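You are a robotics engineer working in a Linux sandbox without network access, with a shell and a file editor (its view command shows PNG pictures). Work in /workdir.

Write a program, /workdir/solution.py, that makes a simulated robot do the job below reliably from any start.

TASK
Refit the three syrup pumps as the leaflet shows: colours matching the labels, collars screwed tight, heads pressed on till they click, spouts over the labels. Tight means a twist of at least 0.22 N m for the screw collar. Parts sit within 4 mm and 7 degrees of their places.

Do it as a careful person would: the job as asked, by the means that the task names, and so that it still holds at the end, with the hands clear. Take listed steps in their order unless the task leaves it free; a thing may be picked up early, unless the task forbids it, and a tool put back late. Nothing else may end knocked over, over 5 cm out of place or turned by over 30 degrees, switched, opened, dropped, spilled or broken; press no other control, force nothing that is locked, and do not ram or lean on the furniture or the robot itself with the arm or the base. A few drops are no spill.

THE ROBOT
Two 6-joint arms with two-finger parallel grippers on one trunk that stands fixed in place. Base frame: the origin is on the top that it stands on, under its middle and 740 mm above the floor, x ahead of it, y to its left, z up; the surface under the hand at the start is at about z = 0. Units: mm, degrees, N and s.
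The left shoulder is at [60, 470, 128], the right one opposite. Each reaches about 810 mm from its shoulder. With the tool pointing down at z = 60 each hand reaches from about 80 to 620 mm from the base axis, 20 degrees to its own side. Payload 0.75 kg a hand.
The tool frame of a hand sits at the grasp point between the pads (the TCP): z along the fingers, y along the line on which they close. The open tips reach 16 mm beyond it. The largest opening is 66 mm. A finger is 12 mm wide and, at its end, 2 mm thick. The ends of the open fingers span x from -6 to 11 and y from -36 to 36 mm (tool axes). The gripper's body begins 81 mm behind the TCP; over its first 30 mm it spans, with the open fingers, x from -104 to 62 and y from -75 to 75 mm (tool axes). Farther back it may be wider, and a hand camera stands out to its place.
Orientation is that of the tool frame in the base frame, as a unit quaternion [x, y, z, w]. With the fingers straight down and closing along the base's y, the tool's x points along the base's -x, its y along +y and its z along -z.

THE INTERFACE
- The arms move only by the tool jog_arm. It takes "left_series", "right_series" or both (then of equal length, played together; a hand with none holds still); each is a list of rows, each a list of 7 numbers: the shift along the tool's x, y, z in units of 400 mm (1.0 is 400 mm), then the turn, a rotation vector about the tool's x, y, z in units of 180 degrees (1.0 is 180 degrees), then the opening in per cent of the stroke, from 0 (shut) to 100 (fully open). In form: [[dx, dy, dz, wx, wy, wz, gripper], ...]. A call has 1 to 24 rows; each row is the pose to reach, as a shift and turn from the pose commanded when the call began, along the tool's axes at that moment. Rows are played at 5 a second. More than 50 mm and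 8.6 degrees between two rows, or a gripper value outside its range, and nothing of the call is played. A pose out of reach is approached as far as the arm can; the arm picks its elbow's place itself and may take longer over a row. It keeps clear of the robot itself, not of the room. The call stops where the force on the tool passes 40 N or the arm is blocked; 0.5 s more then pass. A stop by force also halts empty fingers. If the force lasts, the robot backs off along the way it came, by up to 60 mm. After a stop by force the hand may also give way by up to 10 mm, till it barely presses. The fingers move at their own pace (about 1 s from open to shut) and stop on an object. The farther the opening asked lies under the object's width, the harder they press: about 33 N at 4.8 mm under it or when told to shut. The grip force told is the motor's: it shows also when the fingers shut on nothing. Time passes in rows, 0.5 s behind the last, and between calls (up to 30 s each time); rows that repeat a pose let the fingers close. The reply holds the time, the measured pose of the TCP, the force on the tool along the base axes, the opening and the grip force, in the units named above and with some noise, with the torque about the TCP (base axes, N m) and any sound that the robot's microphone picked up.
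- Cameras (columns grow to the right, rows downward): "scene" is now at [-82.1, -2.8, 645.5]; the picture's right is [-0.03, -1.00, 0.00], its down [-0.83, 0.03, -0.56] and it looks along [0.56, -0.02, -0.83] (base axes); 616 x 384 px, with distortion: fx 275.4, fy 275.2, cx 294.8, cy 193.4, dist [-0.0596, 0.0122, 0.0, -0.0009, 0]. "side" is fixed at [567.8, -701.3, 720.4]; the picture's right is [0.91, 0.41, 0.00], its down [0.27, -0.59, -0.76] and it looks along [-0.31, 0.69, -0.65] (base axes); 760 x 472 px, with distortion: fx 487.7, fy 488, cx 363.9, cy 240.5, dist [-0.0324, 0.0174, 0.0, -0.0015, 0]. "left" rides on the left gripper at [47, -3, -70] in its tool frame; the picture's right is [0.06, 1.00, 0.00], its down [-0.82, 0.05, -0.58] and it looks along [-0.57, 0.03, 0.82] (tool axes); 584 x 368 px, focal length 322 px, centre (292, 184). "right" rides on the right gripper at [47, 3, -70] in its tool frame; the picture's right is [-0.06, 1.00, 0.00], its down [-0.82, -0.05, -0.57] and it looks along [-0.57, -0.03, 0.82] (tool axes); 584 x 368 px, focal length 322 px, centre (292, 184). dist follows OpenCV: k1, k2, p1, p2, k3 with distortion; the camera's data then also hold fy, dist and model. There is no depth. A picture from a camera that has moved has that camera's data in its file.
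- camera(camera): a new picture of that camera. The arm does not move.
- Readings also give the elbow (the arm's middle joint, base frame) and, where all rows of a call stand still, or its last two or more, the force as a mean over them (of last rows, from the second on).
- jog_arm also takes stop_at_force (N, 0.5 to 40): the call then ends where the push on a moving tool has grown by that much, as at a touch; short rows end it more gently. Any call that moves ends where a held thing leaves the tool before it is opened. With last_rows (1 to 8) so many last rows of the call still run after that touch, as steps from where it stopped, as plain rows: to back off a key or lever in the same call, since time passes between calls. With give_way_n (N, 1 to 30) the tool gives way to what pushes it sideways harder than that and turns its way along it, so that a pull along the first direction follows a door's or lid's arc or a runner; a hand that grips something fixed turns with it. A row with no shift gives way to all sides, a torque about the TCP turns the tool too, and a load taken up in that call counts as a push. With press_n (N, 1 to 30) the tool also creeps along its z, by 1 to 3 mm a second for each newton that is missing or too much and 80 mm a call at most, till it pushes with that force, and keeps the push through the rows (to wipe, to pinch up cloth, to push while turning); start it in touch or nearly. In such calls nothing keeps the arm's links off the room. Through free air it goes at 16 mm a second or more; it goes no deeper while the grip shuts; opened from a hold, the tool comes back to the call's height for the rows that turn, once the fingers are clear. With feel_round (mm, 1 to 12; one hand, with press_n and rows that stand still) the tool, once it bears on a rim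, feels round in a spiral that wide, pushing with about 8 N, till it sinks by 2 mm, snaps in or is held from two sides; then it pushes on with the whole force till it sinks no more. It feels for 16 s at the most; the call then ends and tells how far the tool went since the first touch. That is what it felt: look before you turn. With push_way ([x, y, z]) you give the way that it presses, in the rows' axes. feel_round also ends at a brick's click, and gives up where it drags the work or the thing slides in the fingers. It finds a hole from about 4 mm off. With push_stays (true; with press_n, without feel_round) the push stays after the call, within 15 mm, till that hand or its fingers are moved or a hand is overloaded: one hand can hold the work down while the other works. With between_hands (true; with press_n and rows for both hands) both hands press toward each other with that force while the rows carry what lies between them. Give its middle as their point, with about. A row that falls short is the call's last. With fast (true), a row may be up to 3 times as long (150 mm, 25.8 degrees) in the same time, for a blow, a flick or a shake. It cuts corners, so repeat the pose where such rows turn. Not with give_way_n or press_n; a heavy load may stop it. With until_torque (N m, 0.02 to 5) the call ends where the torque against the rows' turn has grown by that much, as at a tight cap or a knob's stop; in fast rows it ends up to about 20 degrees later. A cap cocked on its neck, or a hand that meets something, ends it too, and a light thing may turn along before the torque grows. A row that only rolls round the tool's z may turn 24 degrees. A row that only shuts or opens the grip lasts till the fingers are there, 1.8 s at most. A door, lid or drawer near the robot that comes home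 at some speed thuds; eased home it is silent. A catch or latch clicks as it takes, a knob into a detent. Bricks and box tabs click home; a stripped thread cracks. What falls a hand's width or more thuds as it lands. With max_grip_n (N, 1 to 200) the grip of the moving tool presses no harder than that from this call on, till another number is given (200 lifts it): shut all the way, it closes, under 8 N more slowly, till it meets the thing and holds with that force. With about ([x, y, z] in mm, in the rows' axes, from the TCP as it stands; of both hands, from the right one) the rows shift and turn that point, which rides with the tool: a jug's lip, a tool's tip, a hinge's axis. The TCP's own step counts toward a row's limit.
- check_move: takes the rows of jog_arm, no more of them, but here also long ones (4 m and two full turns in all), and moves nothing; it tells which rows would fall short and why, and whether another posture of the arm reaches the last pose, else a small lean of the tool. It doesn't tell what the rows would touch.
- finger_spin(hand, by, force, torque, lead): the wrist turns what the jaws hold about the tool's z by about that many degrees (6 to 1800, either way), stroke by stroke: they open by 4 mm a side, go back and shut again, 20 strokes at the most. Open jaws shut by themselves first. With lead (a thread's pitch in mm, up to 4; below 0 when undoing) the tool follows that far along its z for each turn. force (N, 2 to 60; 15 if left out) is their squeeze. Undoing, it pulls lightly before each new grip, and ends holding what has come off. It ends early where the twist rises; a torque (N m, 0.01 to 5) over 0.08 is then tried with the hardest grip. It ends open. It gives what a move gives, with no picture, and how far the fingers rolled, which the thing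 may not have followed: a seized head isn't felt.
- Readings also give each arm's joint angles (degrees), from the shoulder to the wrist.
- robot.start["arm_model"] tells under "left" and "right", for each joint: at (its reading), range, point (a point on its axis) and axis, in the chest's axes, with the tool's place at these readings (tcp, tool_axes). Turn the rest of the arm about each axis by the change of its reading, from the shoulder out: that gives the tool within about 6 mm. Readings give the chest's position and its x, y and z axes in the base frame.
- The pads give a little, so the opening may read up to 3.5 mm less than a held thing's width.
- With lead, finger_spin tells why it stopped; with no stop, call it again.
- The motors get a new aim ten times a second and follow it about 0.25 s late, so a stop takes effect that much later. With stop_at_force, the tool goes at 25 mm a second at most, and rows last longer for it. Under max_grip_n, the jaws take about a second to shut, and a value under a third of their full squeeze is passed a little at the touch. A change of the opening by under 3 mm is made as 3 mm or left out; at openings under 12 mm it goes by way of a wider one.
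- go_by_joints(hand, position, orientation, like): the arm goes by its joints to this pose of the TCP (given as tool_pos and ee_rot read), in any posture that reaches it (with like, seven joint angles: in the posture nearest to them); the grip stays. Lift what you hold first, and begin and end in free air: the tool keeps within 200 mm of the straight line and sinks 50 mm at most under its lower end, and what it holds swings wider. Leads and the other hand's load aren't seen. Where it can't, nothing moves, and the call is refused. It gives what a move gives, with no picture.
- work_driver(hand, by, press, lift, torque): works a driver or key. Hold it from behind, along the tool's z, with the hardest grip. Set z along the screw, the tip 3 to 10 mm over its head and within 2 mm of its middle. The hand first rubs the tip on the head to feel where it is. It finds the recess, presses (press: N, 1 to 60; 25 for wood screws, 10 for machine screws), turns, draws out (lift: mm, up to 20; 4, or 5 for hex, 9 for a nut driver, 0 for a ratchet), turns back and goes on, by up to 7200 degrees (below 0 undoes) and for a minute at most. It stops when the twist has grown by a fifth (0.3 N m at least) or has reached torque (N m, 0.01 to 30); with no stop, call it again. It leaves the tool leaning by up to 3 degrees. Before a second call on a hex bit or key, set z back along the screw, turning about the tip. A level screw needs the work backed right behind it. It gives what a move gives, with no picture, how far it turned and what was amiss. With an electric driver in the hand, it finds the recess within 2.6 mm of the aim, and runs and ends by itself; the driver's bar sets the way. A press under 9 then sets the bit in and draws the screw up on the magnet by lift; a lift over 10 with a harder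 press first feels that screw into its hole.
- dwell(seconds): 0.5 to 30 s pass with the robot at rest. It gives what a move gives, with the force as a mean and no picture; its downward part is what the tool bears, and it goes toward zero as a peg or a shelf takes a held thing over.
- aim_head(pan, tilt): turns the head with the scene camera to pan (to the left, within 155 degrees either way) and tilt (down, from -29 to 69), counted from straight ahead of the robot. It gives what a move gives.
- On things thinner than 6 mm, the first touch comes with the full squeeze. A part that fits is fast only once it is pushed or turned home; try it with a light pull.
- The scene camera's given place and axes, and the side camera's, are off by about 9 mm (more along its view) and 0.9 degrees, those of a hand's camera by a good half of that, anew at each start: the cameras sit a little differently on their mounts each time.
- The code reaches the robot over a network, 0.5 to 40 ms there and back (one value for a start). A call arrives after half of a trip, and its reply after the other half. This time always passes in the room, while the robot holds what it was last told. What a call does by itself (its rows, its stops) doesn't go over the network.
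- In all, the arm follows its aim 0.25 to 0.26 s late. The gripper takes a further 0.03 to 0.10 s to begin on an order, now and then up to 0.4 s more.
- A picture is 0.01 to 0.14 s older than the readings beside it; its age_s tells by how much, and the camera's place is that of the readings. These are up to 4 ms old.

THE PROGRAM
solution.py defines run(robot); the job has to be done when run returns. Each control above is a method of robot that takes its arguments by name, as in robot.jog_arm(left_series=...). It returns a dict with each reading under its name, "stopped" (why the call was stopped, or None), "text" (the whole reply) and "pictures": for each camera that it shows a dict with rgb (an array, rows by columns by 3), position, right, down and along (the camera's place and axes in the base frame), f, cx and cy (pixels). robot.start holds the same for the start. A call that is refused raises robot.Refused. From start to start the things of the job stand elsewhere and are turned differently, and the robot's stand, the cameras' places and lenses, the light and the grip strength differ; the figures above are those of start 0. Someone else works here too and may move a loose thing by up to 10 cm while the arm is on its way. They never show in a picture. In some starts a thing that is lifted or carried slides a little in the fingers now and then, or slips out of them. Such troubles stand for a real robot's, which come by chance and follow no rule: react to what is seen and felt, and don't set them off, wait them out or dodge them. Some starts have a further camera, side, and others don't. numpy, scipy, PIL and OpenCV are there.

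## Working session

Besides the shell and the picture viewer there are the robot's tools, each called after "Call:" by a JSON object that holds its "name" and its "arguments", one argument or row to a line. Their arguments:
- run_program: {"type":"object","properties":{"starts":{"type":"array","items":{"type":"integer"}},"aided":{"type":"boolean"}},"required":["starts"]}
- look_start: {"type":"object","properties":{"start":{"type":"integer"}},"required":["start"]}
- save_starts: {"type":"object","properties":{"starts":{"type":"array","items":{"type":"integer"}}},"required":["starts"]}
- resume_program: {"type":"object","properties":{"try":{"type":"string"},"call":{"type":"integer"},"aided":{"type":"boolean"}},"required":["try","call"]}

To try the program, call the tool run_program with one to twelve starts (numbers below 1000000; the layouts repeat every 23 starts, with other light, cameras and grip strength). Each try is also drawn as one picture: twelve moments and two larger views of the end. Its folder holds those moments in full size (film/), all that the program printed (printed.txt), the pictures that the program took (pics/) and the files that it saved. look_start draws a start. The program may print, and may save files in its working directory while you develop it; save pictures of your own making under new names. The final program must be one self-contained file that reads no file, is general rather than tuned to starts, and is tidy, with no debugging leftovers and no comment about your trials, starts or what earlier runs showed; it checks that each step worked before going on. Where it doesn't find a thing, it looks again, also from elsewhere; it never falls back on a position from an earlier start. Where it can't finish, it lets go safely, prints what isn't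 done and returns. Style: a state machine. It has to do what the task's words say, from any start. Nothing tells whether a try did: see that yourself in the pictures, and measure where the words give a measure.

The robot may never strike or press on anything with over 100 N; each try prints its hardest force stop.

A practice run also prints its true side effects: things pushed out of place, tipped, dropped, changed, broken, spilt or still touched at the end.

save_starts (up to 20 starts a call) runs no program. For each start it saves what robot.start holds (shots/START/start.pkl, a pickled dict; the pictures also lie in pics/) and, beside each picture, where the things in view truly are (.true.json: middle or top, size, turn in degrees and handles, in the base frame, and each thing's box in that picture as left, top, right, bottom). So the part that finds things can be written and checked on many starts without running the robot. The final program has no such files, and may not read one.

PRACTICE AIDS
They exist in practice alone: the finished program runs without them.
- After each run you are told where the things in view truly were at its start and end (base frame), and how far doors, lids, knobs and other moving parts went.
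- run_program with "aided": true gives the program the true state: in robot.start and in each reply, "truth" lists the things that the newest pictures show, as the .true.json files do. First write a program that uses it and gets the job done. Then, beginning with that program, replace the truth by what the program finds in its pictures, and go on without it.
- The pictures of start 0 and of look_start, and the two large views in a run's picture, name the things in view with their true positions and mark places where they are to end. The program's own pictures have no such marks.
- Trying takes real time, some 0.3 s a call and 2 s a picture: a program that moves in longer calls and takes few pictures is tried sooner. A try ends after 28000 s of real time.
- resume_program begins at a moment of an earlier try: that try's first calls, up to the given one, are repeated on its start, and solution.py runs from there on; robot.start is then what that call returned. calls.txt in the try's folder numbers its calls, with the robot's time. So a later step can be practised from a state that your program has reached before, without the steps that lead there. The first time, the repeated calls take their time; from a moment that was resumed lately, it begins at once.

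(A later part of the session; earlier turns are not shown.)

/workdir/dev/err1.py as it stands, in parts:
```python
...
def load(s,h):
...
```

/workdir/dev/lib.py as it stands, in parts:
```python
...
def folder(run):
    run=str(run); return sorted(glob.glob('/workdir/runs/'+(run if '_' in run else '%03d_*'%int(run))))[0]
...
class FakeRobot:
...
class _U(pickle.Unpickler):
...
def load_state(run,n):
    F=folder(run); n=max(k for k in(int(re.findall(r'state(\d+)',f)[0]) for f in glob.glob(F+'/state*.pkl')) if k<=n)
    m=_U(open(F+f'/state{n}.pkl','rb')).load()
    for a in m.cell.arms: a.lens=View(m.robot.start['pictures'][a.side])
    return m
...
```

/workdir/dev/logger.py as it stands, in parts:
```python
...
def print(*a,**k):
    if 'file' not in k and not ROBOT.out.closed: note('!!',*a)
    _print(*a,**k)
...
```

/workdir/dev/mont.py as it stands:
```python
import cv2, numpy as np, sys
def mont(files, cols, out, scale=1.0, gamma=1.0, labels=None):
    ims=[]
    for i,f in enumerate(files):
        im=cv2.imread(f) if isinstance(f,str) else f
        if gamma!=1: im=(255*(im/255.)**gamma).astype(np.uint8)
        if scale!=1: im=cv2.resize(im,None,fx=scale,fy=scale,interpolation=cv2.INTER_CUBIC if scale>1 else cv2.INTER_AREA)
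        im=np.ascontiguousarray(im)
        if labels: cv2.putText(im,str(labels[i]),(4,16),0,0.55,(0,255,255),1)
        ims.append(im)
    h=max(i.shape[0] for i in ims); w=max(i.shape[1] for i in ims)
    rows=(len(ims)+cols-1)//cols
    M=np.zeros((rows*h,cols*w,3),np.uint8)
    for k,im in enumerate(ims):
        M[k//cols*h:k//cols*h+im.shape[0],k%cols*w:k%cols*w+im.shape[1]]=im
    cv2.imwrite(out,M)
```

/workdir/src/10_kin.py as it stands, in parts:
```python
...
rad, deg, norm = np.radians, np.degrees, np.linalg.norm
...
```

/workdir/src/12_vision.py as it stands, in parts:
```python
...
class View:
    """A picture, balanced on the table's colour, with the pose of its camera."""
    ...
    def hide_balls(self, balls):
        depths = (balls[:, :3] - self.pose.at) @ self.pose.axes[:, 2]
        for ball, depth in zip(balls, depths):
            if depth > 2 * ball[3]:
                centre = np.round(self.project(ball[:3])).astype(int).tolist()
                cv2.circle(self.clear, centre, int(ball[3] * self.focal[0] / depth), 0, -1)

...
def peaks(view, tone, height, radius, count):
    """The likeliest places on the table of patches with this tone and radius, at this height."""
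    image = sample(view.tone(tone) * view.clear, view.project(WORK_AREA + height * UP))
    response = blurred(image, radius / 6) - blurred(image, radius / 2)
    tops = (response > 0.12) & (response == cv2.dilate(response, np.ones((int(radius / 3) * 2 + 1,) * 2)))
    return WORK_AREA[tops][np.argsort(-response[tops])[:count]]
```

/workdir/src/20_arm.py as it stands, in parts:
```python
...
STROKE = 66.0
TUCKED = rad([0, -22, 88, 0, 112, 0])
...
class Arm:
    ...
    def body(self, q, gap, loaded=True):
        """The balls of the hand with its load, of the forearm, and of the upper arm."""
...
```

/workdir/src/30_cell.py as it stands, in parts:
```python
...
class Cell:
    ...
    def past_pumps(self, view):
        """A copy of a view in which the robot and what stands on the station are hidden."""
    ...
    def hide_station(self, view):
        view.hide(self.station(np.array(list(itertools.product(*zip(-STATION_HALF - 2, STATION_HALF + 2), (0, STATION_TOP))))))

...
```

```bash
cd /workdir && for r in 26:381 27:477 29:322 39:331; do echo "--- $r"; s=${r%:*}; n=${r#*:}; grep -n "see collar\|see stand" runs/023_start$s/notes.txt | cut -c1-120 | tail -12;  awk -v a=$((n-6)) -v b=$((n+8)) '$1>=a && $1<=b' runs/023_start$s/notes.txt | cut -c1-150; done; echo; awk '$1>=255 && $1<=275' runs/023_start39/notes.txt | cut -c1-170
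```

```text
--- 26:381
98:132 see collar 0.60 0.84 [ 180.5 -360.    -0.3] -0.03
372:386 see stand 0.79 0.98 [440.5 215.3  -0.2] 87.36
380:388 see stand 0.76 0.88 [441.8 212.2   1.7] 87.23
384:390 see stand 0.92 0.94 [442.7 216.9   1.2] -92.61
389:392 see stand 0.65 0.89 [441.5 214.3   0.4] 87.12
393:394 see stand 0.96 0.90 [442.6 214.6  -0.6] 87.40
401:398 see stand 0.42 0.32 [480.7 122.6  -0.1] -42.97
416:402 see stand 0.49 0.43 [527.6  76.4  -0. ] -44.00
421:405 see stand 0.80 0.97 [443.  215.7   0.1] 86.93
425:408 see stand 0.51 0.77 [443.  213.9  -1.1] 87.15
468:429 see stand 0.51 0.49 [495.  149.5  -0.1] -12.18
470:429 see collar 0.65 0.87 [ 93.7 -94.9  -0.5] -0.00
375 creep -38.80 0.47
377 == check
378 station 143 0.91 [ 0.   0.   0.3  0.   0.  -0.1]
378 mouth seen 0.10 16.78
378 on pump 0.51
378 sits [0.  0.  1.2 0.  0.  0. ]
378 == choose collar pink
378 plan collar pink [449.1 307.3   0.2] 27.18 left [ 0.   0.  30.5] [-0.2 -0.4 -0.9] None
378 == approach
381 sighted 0.27 0.19 [ -8.4 -14.7  -0.1   0.    0.   -0. ]
381 !! approach: the collar isn't where it was
381 == recover
383 == choose collar pink
383 == search
386 see stand 0.79 0.98 [440.5 215.3  -0.2] 87.36
386 see board 0.93 0.99 [257.2 279.5  -0.3] 82.42
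386 spout 0.42
386 see orange head 0.72 0.90 [ 319.2 -406.2    0.1] 149.19
386 spout 0.64
386 see green head 0.78 0.88 [ 373.1 -227.    -0.3] -174.37
386 spout 0.73
386 see pink head 0.83 0.85 [ 308.1 -281.5    0. ] -169.53
388 see stand 0.76 0.88 [441.8 212.2   1.7] 87.23
388 slots []
388 slots []
388 hints collar [(np.float64(0.31), array([452.,  87.,   0.])), (np.float64(0.31), array([442., 222., 101.])), (np.float64(0.31), array([442., 158., 
--- 27:477
470:482 see stand 0.83 0.98 [340.2 341.   -0.3] -78.97
472:482 see collar 0.49 0.23 [130.8 432.9  -0.1] 0.00
479:484 see stand 0.96 0.87 [341.7 340.5   0.4] -78.76
483:486 see stand 0.75 0.81 [342.3 339.3   1.6] -78.96
487:488 see stand 0.80 0.77 [341.3 340.5   0.6] -78.98
492:490 see stand 0.97 0.94 [341.8 340.4  -0.2] -78.93
506:498 see stand 0.74 0.96 [341.9 340.4  -0.4] -79.04
510:500 see stand 0.73 0.88 [341.8 340.5  -0.7] -79.06
533:518 see stand 0.46 0.59 [351.7 289.1  -0.1] 13.27
554:526 see collar 0.62 0.90 [ 138.4 -134.6   -0.7] 5.10
698:689 see stand 0.85 0.97 [340.1 341.   -0.2] -78.94
700:689 see collar 0.50 0.22 [130.7 432.8  -0.2] 0.00
471 creep -49.50 0.38
473 == check
474 station 157 0.88 [-0.3  0.2  0.1  0.   0.  -0.2]
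474 mouth seen 0.10 20.62
474 on pump 0.51
474 sits [0.  0.  1.2 0.  0.  0. ]
474 == choose collar pink
474 plan collar pink [333.4 432.1   0.1] 19.39 left [ 0.   0.  30.5] [-0.2 -0.4 -0.9] None
474 == approach
477 sighted 0.22 0.17 [ 0.6 11.4  0.2  0.   0.   0. ]
477 !! approach: the collar isn't where it was
477 == recover
479 == choose collar pink
479 == search
482 see stand 0.83 0.98 [340.2 341.   -0.3] -78.97
482 see board 0.91 1.00 [152.1 261.5  -0.1] -86.03
482 see collar 0.49 0.23 [130.8 432.9  -0.1] 0.00
482 spout 0.59
482 see orange head 0.72 0.92 [ 343.  -399.    -0.7] -174.06
482 spout 0.77
482 see green head 0.77 0.83 [ 294.6 -218.8   -0.2] -173.49
482 spout 0.77
482 see pink head 0.84 0.85 [ 224.4 -312.6    0.1] -127.61
484 see stand 0.96 0.87 [341.7 340.5   0.4] -78.76
484 slots []
484 slots []
484 hints collar [(np.float64(0.27), array([390., 310.,   0.])), (np.float64(0.25), array([403., 229.,   0.])), (np.float64(0.25), array([335., 261., 
--- 29:322
7:64 see stand 0.77 0.86 [415.3 309.7  -0.6] -75.93
9:64 see collar 0.68 0.84 [ 217.8 -212.8   -0.2] -0.00
10:64 see collar 0.69 0.87 [  98.6 -223.5   -0.4] -0.12
11:64 see collar 0.61 0.86 [ 162.8 -344.3   -0.1] 0.01
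18:66 see stand 0.87 0.89 [416.1 312.3   1.6] -76.01
106:143 see stand 0.83 0.94 [417.5 307.1  -0.6] -76.31
108:143 see collar 0.68 0.84 [ 217.8 -212.8   -0.2] -0.00
109:143 see collar 0.69 0.88 [  98.6 -223.5   -0.4] -0.12
110:143 see collar 0.60 0.87 [ 162.7 -344.3   -0.1] 0.01
374:389 see stand 0.83 0.94 [417.5 307.2  -0.6] -76.32
376:389 see collar 0.64 0.85 [ 164.6 -287.4   -0.2] 0.00
317 == check
318 station 139 0.90 [ 0.3  0.  -0.2  0.   0.  -0. ]
318 mouth seen 0.12 19.32
318 on pump 0.61
318 sits [0.  0.  1.2 0.  0.  0. ]
318 == choose collar green
318 plan collar green [  98.6 -223.5   -0.4] 0.52 right [ 0.   0.  30.5] [-0.   0.1 -1. ] None
318 == approach
322 sighted 0.11 0.10 [-9.3 12.8 -0.   0.   0.  -0. ]
322 !! approach: the collar isn't where it was
322 == recover
324 == choose collar green
324 plan collar green [ 162.7 -344.3   -0.1] 6.19 right [ 0.   0.  30.5] [-0.3 -0.  -1. ] None
324 == approach
326 sighted 0.60 0.70 [-1.7  3.  -1.   0.   0.  -0. ]
328 second 0.67 [-0.1 -0.   0.3  0.   0.   0. ]
329 == pick
330 gripped 29.00 [ 1.4 -0.9  7.5]
--- 39:331
9:66 see collar 0.62 0.87 [ 100.7 -202.7   -0.2] 0.00
10:66 see collar 0.46 0.50 [452.3 354.6  -0.1] -0.00
17:68 see stand 0.81 0.86 [439.1 263.6   0.5] 79.97
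94:133 see stand 0.88 0.99 [435.  263.8  -0.5] 78.77
96:133 see collar 0.62 0.87 [ 100.7 -202.7   -0.1] 0.00
97:133 see collar 0.64 0.88 [  69.2 -326.5   -0.1] -0.00
104:135 see stand 0.49 0.77 [437.6 255.5  -0.3] 79.01
185:195 see stand 0.88 0.98 [435.  263.8  -0.5] 78.72
187:195 see collar 0.62 0.86 [ 100.6 -202.7   -0.1] -0.00
188:195 see collar 0.64 0.88 [  69.2 -326.5   -0.1] -0.00
195:197 see stand 0.48 0.74 [432.6 230.5  -0.3] 79.02
398:413 see stand 0.80 0.98 [437.6 261.8  -0.5] 75.36
325 creep -48.10 0.52
326 creep -47.80 0.41
328 == check
329 station 146 0.89 [ 0.3 -0.1 -0.3  0.   0.  -0. ]
329 mouth seen 0.10 22.43
329 on pump 0.59
329 sits [0.  0.  1.2 0.  0.  0. ]
329 == choose collar green
329 plan collar green [452.3 354.6  -0.1] 3.07 left [ 0.   0.  30.5] [-0.  -0.2 -1. ] None
329 == approach
331 sighted 0.25 0.11 [15.   4.3 -0.5  0.   0.  -0. ]
331 !! approach: the collar isn't where it was
331 == recover
333 == choose collar green
333 plan collar green [  69.2 -326.5   -0.1] 8.72 right [ 0.   0.  30.5] [ 0.2 -0.4 -0.9] None
333 == approach
336 sighted 0.59 0.65 [ 2.2  1.7 -0.1  0.   0.   0.1]
338 second 0.61 [ 0.2 -0.4 -0.3  0.   0.   0. ]
339 == pick

255 held 0.71 0.80 [ 0.2  0.  -0.1] [-0.   0.2 -0. ]
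255 guide 0.46 84 0.57 [ 1.1 -0.1  0.2]
257 mouth [-0.3  0.1  4.2] [ 1.1 -0.1  0. ]
258 in -2 [-2.1 -0.  -0.1] [ 1.8 -3.5  1.3] None
258 == release
260 == check
261 station 62 0.89 [ 0.3  0.2  0.2  0.   0.  -0.3]
261 mouth seen 0.51 35.58
261 on pump 0.76
261 sits [-1.  -1.  -0.9  0.   0.   0. ]
261 == choose collar orange
261 plan collar orange [452.3 354.6  -0.1] 3.08 left [ 0.   0.  30.5] [-0.  -0.2 -1. ] None
261 == approach
263 >> stopped in row 2 (left hand): the force on the tool passed its limit at 40 N (the readings are from after the stop); the commanded pose is now the mea
263 !! approach: the left arm didn't get there: stopped in row 2 (left hand): the force on the tool passed its limit at 40 N (the readings are from after the stop); the c
263 == recover
265 == choose collar orange
265 plan collar orange [ 100.6 -202.7   -0.1] 3.26 left [ 0.   0.  30.5] [ 0.1 -0.5 -0.9] None
265 == approach
268 sighted 0.72 0.69 [ 0.7  0.5 -0.7  0.   0.   2.6]
270 second 0.57 [-0.2  0.6  0.7  0.   0.   0. ]
271 == pick
272 gripped 28.80 [-1.3  5.1  0. ]
273 == carry
```

```bash
cd /workdir && for s in 26 27 29 39; do python3 - <<E
import json,glob
f=sorted(glob.glob('shots/$s/pics/*scene*.true.json')+glob.glob('shots/$s/*scene*.true.json'))
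d=json.load(open(f[0]))
d=d if isinstance(d,list) else d.get('things',d)
print($s,[(t['name'],[round(x) for x in t['centre']]) for t in d if 'collar' in t['name'] or 'stand' in t['name'] or 'board' in t['name'] or 'holder' in t['name']])
E
done; grep -h "mouth seen" runs/023*/notes.txt | wc -l; python3 - <<'E'
import glob,re
v=[]
for f in glob.glob('/workdir/runs/02[23]*/notes.txt'):
    job=None; last=None
    for l in open(f):
        if '== choose' in l: job=l.split('choose')[1].split()
        if 'mouth seen' in l: last=l.split()[3:5]
        if 'sits' in l and job and job[0]=='barrel': v.append((float(last[0]),float(last[1]),l.split('sits')[1].strip(),f[14:25]))
v.sort(); print(len(v)); 
for x in v[:8]: print(x)
E
```

```text
26 [('screw collar', [92, -93, 18]), ('screw collar', [213, -266, 18]), ('screw collar', [178, -359, 18])]
27 [('screw collar', [140, -133, 18]), ('screw collar', [103, -253, 18]), ('screw collar', [189, -245, 18])]
29 [('screw collar', [100, -222, 18]), ('screw collar', [219, -211, 18]), ('screw collar', [164, -342, 18])]
39 [('screw collar', [107, -119, 18]), ('screw collar', [100, -200, 18]), ('screw collar', [69, -323, 18])]
173Traceback (most recent call last):
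  File "<stdin>", line 8, in <module>
IndexError: list index out of range
```

```bash
cd /workdir && ls runs/023_start26/pics | grep scene; python3 - <<'E'
import glob,re,json,numpy as np
v=[]
for f in glob.glob('/workdir/runs/02[23]*/notes.txt'):
    job=None; last=None
    for l in open(f):
        if '== choose' in l: job=l.split('choose')[1].split()
        if 'mouth seen' in l: last=l.split()[3:5]
        if ' sits ' in l and job and job[0]=='barrel' and len(last)==2: v.append((float(last[0]),float(last[1]),l.split('sits')[1].strip(),f[14:25]))
v.sort(); print(len(v)); 
for x in v[:6]: print(x)
R=[]
for f in glob.glob('/workdir/runs/02[0123]*/notes.txt'):
    S={}
    for l in open(f):
        m=re.match(r'(\d+) see (stand|board) (\S+) (\S+) \[(.*)\] (\S+)',l)
        if m: S.setdefault(m[2],[]).append((float(m[3]),float(m[4]),np.array(m[5].split(),float),float(m[6]),int(m[1])))
    for k,s in S.items():
        good=[x for x in s if x[0]>0.7 and x[1]>0.8]
        for x in s:
            if not good: continue
            g=min(good,key=lambda y:abs(y[4]-x[4]))
            R.append((k,x[0],x[1],np.linalg.norm((x[2]-g[2])[:2]),f[14:25],x[4]))
print('wrong',[(k,a,b,int(d)) for k,a,b,d,*_ in R if d>8])
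print('right low',[(k,a,b) for k,a,b,d,*_ in R if d<=8 and (a<0.68 or b<0.7)], len(R))
E
```

```text
000_scene.json
000_scene.png
004_scene.json
004_scene.png
083_scene.json
083_scene.png
084_scene.json
084_scene.png
158_scene.json
158_scene.png
433_scene.json
433_scene.png
36
(0.5, 25.74, '[ 0.  -1.  -0.2  0.   0.   0. ]', '023_start28')
(0.53, 43.39, '[-1.  -1.   4.7  0.   0.   0. ]', '023_start25')
(0.61, 26.47, '[ 1. -1. -3.  0.  0.  0.]', '023_start27')
(0.63, 18.43, '[ 1.  -1.  -1.6  0.   0.   0. ]', '023_start28')
(0.63, 27.45, '[0.  0.  0.5 0.  0.  0. ]', '023_start39')
(0.63, 29.46, '[0.  1.  2.6 0.  0.  0. ]', '023_start24')
wrong [('stand', 0.42, 0.47, 92), ('board', 0.43, 0.65, 81), ('stand', 0.49, 0.39, 227), ('stand', 0.65, 0.17, 234), ('stand', 0.59, 0.54, 245), ('stand', 0.42, 0.23, 235), ('stand', 0.48, 0.35, 216), ('stand', 0.49, 0.38, 249), ('stand', 0.55, 0.53, 217), ('board', 0.51, 0.39, 393), ('board', 0.52, 0.53, 407), ('board', 0.6, 0.51, 466), ('board', 0.5, 0.41, 420), ('board', 0.46, 0.36, 444), ('board', 0.47, 0.52, 58), ('board', 0.48, 0.37, 419), ('board', 0.55, 0.4, 470), ('board', 0.5, 0.41, 374), ('board', 0.62, 0.76, 416), ('board', 0.45, 0.81, 383), ('stand', 0.64, 0.46, 77), ('stand', 0.6, 0.62, 11), ('stand', 0.5, 0.56, 35), ('board', 0.41, 0.24, 742), ('board', 0.43, 0.28, 740), ('board', 0.43, 0.43, 42), ('board', 0.43, 0.46, 42), ('board', 0.43, 0.46, 42), ('board', 0.53, 0.6, 293), ('board', 0.43, 0.51, 18), ('board', 0.52, 0.72, 300), ('board', 0.43, 0.45, 42), ('board', 0.52, 0.6, 300), ('board', 0.43, 0.45, 42), ('board', 0.52, 0.62, 296), ('stand', 0.49, 0.77, 8), ('stand', 0.48, 0.74, 33), ('stand', 0.42, 0.55, 33), ('board', 0.6, 0.44, 320), ('stand', 0.45, 0.42, 138), ('stand', 0.4, 0.34, 97), ('stand', 0.48, 0.49, 156), ('stand',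 0.48, 0.4, 57), ('board', 0.79, 0.8, 12), ('board', 0.72, 0.58, 15), ('board', 0.5, 0.44, 190), ('board', 0.61, 0.72, 10), ('board', 0.72, 0.72, 8), ('board', 0.71, 0.62, 14), ('board', 0.5, 0.43, 162), ('board', 0.64, 0.84, 186), ('board', 0.42, 0.56, 172), ('board', 0.55, 0.62, 191), ('board', 0.59, 0.67, 129), ('board', 0.56, 0.9, 184), ('stand', 0.46, 0.77, 25), ('stand', 0.46, 0.74, 28), ('stand', 0.49, 0.25, 251), ('stand', 0.43, 0.73, 176), ('board', 0.6, 0.6, 207), ('board', 0.47, 0.85, 57), ('board', 0.48, 0.46, 68), ('board', 0.66, 0.64, 54), ('board', 0.56, 0.66, 243), ('board', 0.41, 0.3, 375), ('stand', 0.51, 0.49, 35), ('stand', 0.64, 0.82, 11), ('stand', 0.5, 0.53, 15), ('stand', 0.56, 0.5, 38), ('stand', 0.5, 0.5, 27), ('board', 0.58, 0.55, 213), ('board', 0.4, 0.53, 199), ('board', 0.52, 0.64, 318), ('board', 0.59, 0.55, 212), ('board', 0.57, 0.66, 402), ('board', 0.45, 0.61, 212), ('board', 0.53, 0.66, 222), ('board', 0.42, 0.48, 58), ('board', 0.42, 0.48, 58), ('board', 0.45, 0.54, 61), ('board', 0.45, 0.52, 61), ('board', 0.45, 0.54, 61), ('board', 0.45, 0.54, 61), ('board', 0.46, 0.52, 61), ('board', 0.46, 0.52, 61), ('board', 0.45, 0.52, 61), ('board', 0.45, 0.52, 61), ('board', 0.46, 0.52, 61), ('stand', 0.52, 0.33, 86), ('stand', 0.43, 0.27, 234), ('board', 0.48, 0.4, 370), ('board', 0.5, 0.42, 251), ('board', 0.63, 0.59, 432), ('board', 0.42, 0.63, 224), ('board', 0.42, 0.89, 57), ('board', 0.56, 0.73, 229), ('board', 0.56, 0.69, 225), ('board', 0.49, 0.47, 308), ('board', 0.44, 0.5, 241), ('board', 0.45, 0.4, 275), ('board', 0.55, 0.61, 227), ('stand', 0.49, 0.47, 35), ('stand', 0.51, 0.38, 72), ('stand', 0.48, 0.46, 35), ('stand', 0.51, 0.51, 150), ('stand', 0.57, 0.59, 26), ('stand', 0.54, 0.54, 27), ('stand', 0.51, 0.46, 33), ('board', 0.43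, 0.94, 395), ('board', 0.73, 0.59, 388), ('board', 0.51, 0.81, 55), ('board', 0.51, 0.45, 271), ('board', 0.46, 0.48, 262), ('board', 0.41, 0.67, 236), ('board', 0.42, 0.56, 240), ('board', 0.43, 0.75, 204), ('board', 0.52, 0.49, 211), ('board', 0.41, 0.37, 407), ('stand', 0.42, 0.32, 99), ('stand', 0.49, 0.43, 162), ('stand', 0.51, 0.49, 84), ('board', 0.46, 0.47, 235), ('board', 0.44, 0.43, 204), ('board', 0.53, 0.48, 251), ('stand', 0.46, 0.59, 52), ('board', 0.58, 0.74, 12), ('board', 0.48, 0.32, 259), ('board', 0.44, 0.28, 243), ('stand', 0.46, 0.6, 22), ('board', 0.51, 0.47, 368), ('board', 0.5, 0.57, 532), ('board', 0.68, 0.74, 367), ('board', 0.6, 0.35, 35), ('board', 0.49, 0.43, 282), ('board', 0.5, 0.48, 382)]
right low [('stand', 0.82, 0.65), ('stand', 0.89, 0.69), ('stand', 0.48, 0.88), ('board', 0.65, 0.85), ('board', 0.53, 0.93), ('board', 0.57, 0.96), ('board', 0.59, 0.96), ('board', 0.75, 0.57), ('board', 0.58, 0.95), ('board', 0.56, 0.94), ('board', 0.61, 0.75), ('stand', 0.51, 0.76), ('stand', 0.59, 0.88), ('board', 0.52, 0.9), ('board', 0.54, 0.94), ('board', 0.57, 0.87), ('board', 0.57, 0.89), ('stand', 0.67, 0.85), ('stand', 0.65, 0.77), ('stand', 0.64, 0.79), ('stand', 0.59, 0.79), ('stand', 0.64, 0.95), ('board', 0.78, 0.68), ('board', 0.67, 0.74), ('board', 0.43, 0.88), ('board', 0.68, 0.38), ('board', 0.71, 0.68), ('board', 0.77, 0.54), ('board', 0.56, 0.66), ('board', 0.67, 0.41), ('board', 0.64, 0.62), ('board', 0.53, 0.85), ('stand', 0.75, 0.64), ('board', 0.57, 0.77), ('stand', 0.61, 0.83), ('stand', 0.67, 0.86), ('stand', 0.42, 0.94), ('stand', 0.42, 0.97), ('stand', 0.44, 0.95), ('stand', 0.42, 0.97), ('stand', 0.44, 0.97), ('stand', 0.43, 0.98), ('stand', 0.42, 0.97), ('stand', 0.41, 0.88), ('stand', 0.42, 0.97), ('stand', 0.42, 0.95), ('stand',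 0.53, 0.57), ('stand', 0.6, 0.7), ('stand', 0.64, 0.67), ('stand', 0.67, 0.81), ('board', 0.64, 0.94), ('board', 0.63, 0.96), ('board', 0.5, 0.92), ('board', 0.43, 0.72), ('board', 0.59, 0.79), ('board', 0.44, 0.82), ('board', 0.52, 0.89), ('board', 0.61, 0.87), ('board', 0.55, 0.97), ('board', 0.53, 0.93), ('stand', 0.56, 0.88), ('stand', 0.61, 0.98), ('stand', 0.67, 0.79), ('board', 0.45, 0.94), ('board', 0.44, 0.94), ('stand', 0.61, 0.91), ('stand', 0.56, 0.78), ('stand', 0.64, 0.89), ('stand', 0.43, 0.84), ('board', 0.59, 0.89), ('board', 0.58, 0.77), ('board', 0.67, 0.86), ('board', 0.61, 0.9), ('stand', 0.46, 0.94), ('stand', 0.49, 0.95), ('stand', 0.56, 0.87), ('stand', 0.65, 0.89), ('stand', 0.51, 0.77), ('board', 0.51, 0.86), ('board', 0.46, 0.9), ('board', 0.9, 0.56), ('stand', 0.66, 0.87), ('stand', 0.53, 0.81), ('stand', 0.61, 0.81), ('stand', 0.5, 0.97), ('stand', 0.66, 0.9), ('stand', 0.56, 0.91), ('board', 0.67, 1.0), ('board', 0.5, 0.88), ('board', 0.81, 0.54)] 711
```

```bash
cd /workdir && python3 -c "
import cv2,numpy as np
a=[cv2.resize(cv2.imread(f),None,fx=1.5,fy=1.5) for f in ('runs/023_start26/pics/084_scene.png',)]
import glob
a.append(cv2.resize(cv2.imread(sorted(glob.glob('runs/023_start39/pics/*scene.png'))[3]),None,fx=1.5,fy=1.5))
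cv2.imwrite('dev/m1.png',np.vstack(a))"
```

```text
(no output)
```

View /workdir/dev/m1.png

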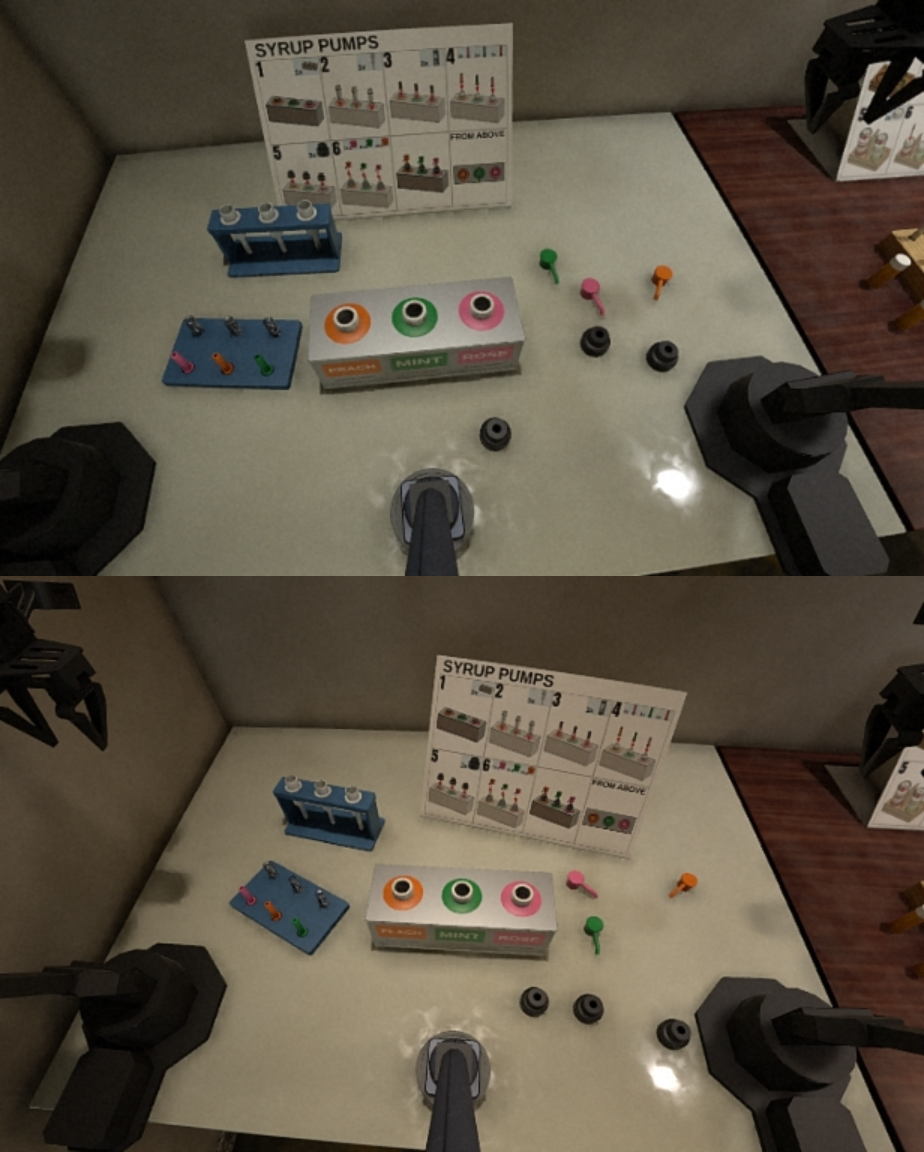

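```bash
cd /workdir/dev && cat > u1.py <<'E'
from lib import *
def scene(run,i,m):
    f=sorted(glob.glob(folder(run)+'/pics/*scene.png'))[i]; d=json.load(open(f[:-3]+'json')); d['rgb']=cv2.imread(f)[:,:,::-1]
    v=View(d); v.pose=v.pose*m.cell.head_mount
    for arm in m.cell.arms: arm.joints=TUCKED.copy(); v.hide_balls(np.vstack(arm.body(arm.joints,STROKE)))
    return v
if __name__=='__main__':
  ims=[]
  for run,i,n in(('023_start26',5,390),('023_start39',4,133)):
    m=load_state(run,n); v=scene(run,i,m); v=m.cell.past_pumps(v); m.cell.hide_station(v)
    print(peaks(v,'dark',18,20.6,12))
    ims.append(cv2.resize((v.rgb[:,:,::-1]*(0.4+0.6*v.clear[...,None])).astype('u1'),None,fx=1.3,fy=1.3))
  cv2.imwrite('m1.png',np.vstack(ims))
E
python3 u1.py
```

```text
Traceback (most recent call last):
  File "/workdir/dev/u1.py", line 10, in <module>
    m=load_state(run,n); v=scene(run,i,m); v=m.cell.past_pumps(v); m.cell.hide_station(v)
  File "/workdir/dev/lib.py", line 58, in load_state
    m=_U(open(F+f'/state{n}.pkl','rb')).load()
AttributeError: Can't get attribute 'Refused' on <module '__main__' from '/workdir/dev/u1.py'>
```

```bash
cd /workdir/dev && cat >> lib.py <<'E'
_fc=pickle.Unpickler.find_class
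def _find(s,mod,name): return FakeRobot.Refused if name=='Refused' else globals().get(name) if mod in('__main__','solution') and name in globals() else _fc(s,mod,name)
_U.find_class=_find
E
python3 u1.py
```

```text
Traceback (most recent call last):
  File "/workdir/dev/u1.py", line 10, in <module>
    m=load_state(run,n); v=scene(run,i,m); v=m.cell.past_pumps(v); m.cell.hide_station(v)
  File "/workdir/dev/lib.py", line 59, in load_state
    for a in m.cell.arms: a.lens=View(m.robot.start['pictures'][a.side])
                                      ^^^^^^^
AttributeError: 'Refit' object has no attribute 'robot'
```

View /workdir/dev/m1.png

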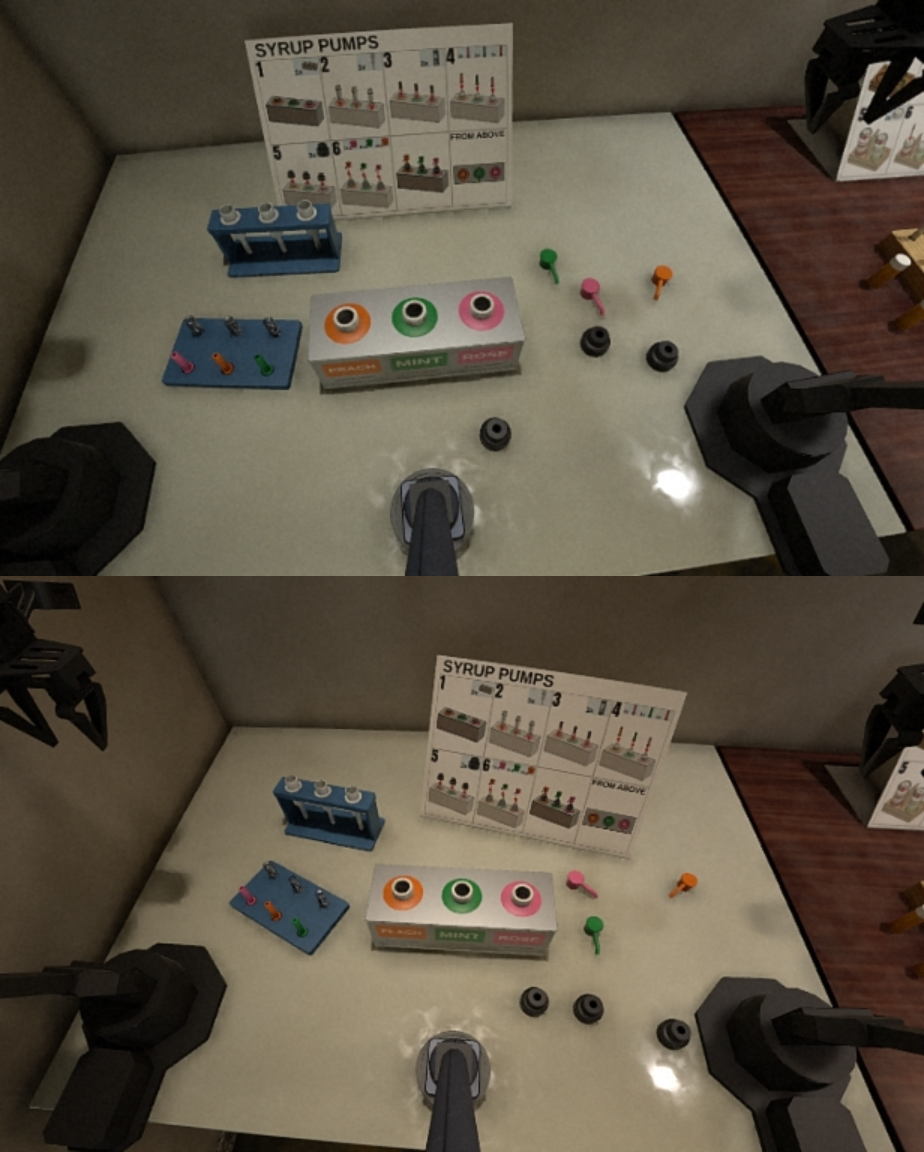

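```bash
cd /workdir/dev && sed -i "s/a.lens=View(m.robot.start/a.lens=View(m.cell.robot.start/" lib.py && python3 u1.py
```

```text
[[  -3.  405.    0.]
 [ 138.  447.    0.]
 [  24. -384.    0.]
 [ 435.  189.    0.]
 [ 438.  252.    0.]
 [ 426.  138.    0.]
 [ -42. -432.    0.]
 [  84. -402.    0.]
 [ 447.  303.    0.]
 [  -3.  498.    0.]
 [  87.  -90.    0.]
 [ 363. -222.    0.]]
[[ -39. -438.    0.]
 [ 138.  444.    0.]
 [  96. -198.    0.]
 [ 426.  240.    0.]
 [ 435.  303.    0.]
 [  63. -318.    0.]
 [  24.  558.    0.]
 [ 456.  354.    0.]
 [  21.  384.    0.]
 [  84. -408.    0.]
 [  99. -117.    0.]
 [  18. -390.    0.]]
```

View /workdir/dev/m1.png

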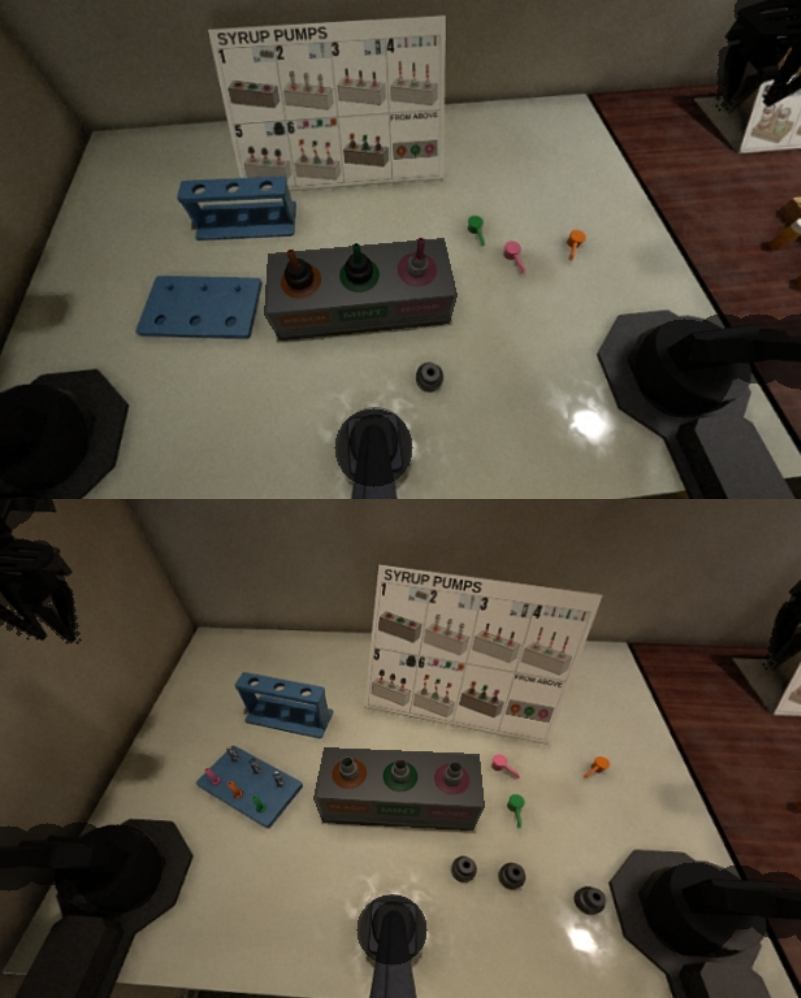

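```bash
cd /workdir && grep -h -B1 -A0 "pressed" runs/02[0-3]*/notes.txt | grep -v "^--" | cut -c1-90 | awk '/ in /{a=$0; next} {print a " | " $0; a=""}' | grep -v "pressed 15 True" | head -30; grep -h "pressed 15 True" runs/02[0-3]*/notes.txt | wc -l;  grep -h "pressed 15 True" runs/023*/notes.txt | cut -c1-60 | head -12; awk '$1>=470 && $1<=505' runs/023_start26/notes.txt | cut -c1-110 | head -50
```

```text
458 in [0.9 3.8 4.7] [-0.3  2.9  6.7] None | 460 pressed 15 False [ 2.8  3.8 -3.5] 27.00
 | 462 pressed 20 False [ 6.4  3.9 -5.3] 27.00
468 in [ 0.7 -0.3  0.9] [0.  2.8 1.1] None | 470 pressed 15 False [ 3.3  0.4 -5. ] 27.00
 | 472 pressed 20 False [ 5.3 -0.4 -5.7] 27.00
476 in [1.7 1.5 6.4] [1.6 3.4 4.7] None | 478 pressed 15 False [1.6 1.8 6.6] 27.00
 | 480 pressed 20 False [2.7 2.  4.6] 27.00
486 in [-0.6  0.2 -2. ] [1.1 5.2 1.7] None | 488 pressed 15 False [-1.3 -1.2 -2.7] 27.00
 | 490 pressed 20 False [-1.1  1.7 -2.7] 27.00
496 in [-0.3  0.9 -1.5] [1.8 4.7 2.3] None | 498 pressed 15 False [-2.  -3.2 -2.8] 27.00
 | 500 pressed 20 False [-1.9 -1.8 -2.8] 27.00
505 in [ 2.6 -0.9 -0.5] [1.  3.7 3.6] None | 507 pressed 15 False [ 0.8 -2.  -2.7] 27.00
 | 509 pressed 20 False [ 0.4 -2.9 -3. ] 27.00
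513 in [2.5 2.3 2.2] [0.9 4.3 3.7] None | 515 pressed 15 False [2.1 2.4 0.3] 27.00
 | 517 pressed 20 False [-0.5  0.1 -2.6] 27.00
522 in [-3.9 -1.5 -2.8] [-0.1  4.4  1.4] None | 524 pressed 15 False [-4.4 -4.6 -2.9] 27.00
 | 526 pressed 20 False [-4.1 -5.5 -2.9] 27.00
536 in [0.7 0.4 2. ] [0.8 5.7 3.1] None | 538 pressed 15 False [-0.3 -0.2  1. ] 27.00
 | 540 pressed 20 False [0.1 1.  1. ] 27.00
544 in [ 1.1 -0.2  2.8] [1.  4.9 2.7] None | 546 pressed 15 False [-2.7 -3.  -2.1] 27.00
 | 548 pressed 20 False [-3.2 -6.1 -2.7] 27.00
554 in [2.  1.5 0.9] [1.9 4.3 3. ] None | 556 pressed 15 False [-1.5 -1.1 -2.3] 27.00
 | 558 pressed 20 False [-2.9 -2.5 -2.6] 27.00
562 in [ 0.5 -1.2 -0.2] [0.7 4.9 2.4] None | 564 pressed 15 False [-0.5 -0.8 -2.6] 27.00
 | 566 pressed 20 False [-1.2 -2.4 -2.8] 27.00
572 in [0.2 2.7 1.5] [0.6 4.1 4. ] None | 574 pressed 15 False [-1.7  2.  -0.7] 27.00
 | 576 pressed 20 False [-2.   0.4 -2.1] 27.00
580 in [ 2.4 -0.5  1.5] [1.2 4.8 2.6] None | 582 pressed 15 False [-0.  -2.3 -1.5] 27.00
 | 584 pressed 20 False [-0.7 -5.4 -2.8] 27.00
590 in [3.8 3.5 4.5] [1.  4.8 3.2] None | 592 pressed 15 False [3.7 1.5 4.4] 27.00
 | 594 pressed 20 False [4.2 2.7 4.3] 27.00
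41
433 pressed 15 True [-0.6  0.6 -6.9] 27.20
455 pressed 15 True [-0.2 -0.7 -7.3] 27.00
476 pressed 15 True [ 0.3  0.4 -7.2] 27.20
456 pressed 15 True [ 1.5  0.7 -6.7] 26.90
477 pressed 15 True [ 0.4 -0.8 -7.6] 26.90
498 pressed 15 True [ 0.4  1.1 -7.3] 27.10
480 pressed 15 True [-0.6 -0.2 -7.1] 27.10
510 pressed 15 True [-0.5  1.2 -7.1] 27.10
533 pressed 15 True [-0.6 -1.9 -7.1] 27.10
546 pressed 15 True [-0.3  1.  -6.6] 27.00
568 pressed 15 True [-0.1 -0.4 -7.5] 27.00
589 pressed 15 True [-0.6 -1.5 -8. ] 27.00
474 stroke 977.70 39.80 [  0.3   0.  122.8] [0.3 0.4 0.1]
475 turned 6.10 [ 0.1  0.6 -1.2] 0.02 None
476 turned 163.20 [1.5 1.4 0.3] 0.04 None
482 stroke 1304.20 39.60 [ -1.3  -2.9 117.5] [0.5 0.  2.9]
483 turned 6.60 [ 2.5  8.  -0.4] 0.17 None
484 turned 162.90 [-0.7 -0.7  0.5] 0.04 None
489 stroke 1630.30 40.80 [  0.4  -0.5 118.2] [ 0.8 -0.8  3.7]
490 turned 6.90 [2.7 1.7 3.4] 0.04 None
491 turned 162.80 [ 1.2 -1.9  5.6] 0.08 None
496 stroke 1956.10 40.80 [  0.3  -1.2 117.4] [ 0.7 -0.3  3.1]
497 turned 6.90 [3.6 4.5 3. ] 0.08 None
498 turned 163.00 [0.1 0.  3.9] 0.07 None
500 !! screw: the collar doesn't get tight
500 == recover
503 == check
504 station 65 0.80 [ 0.1  0.1 -0.1  0.   0.  -0.1]
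504 mouth seen 0.02 33.55
504 on pump 0.36
504 sits [0.  0.  4.7 0.  0.  0. ]
504 == screw
```

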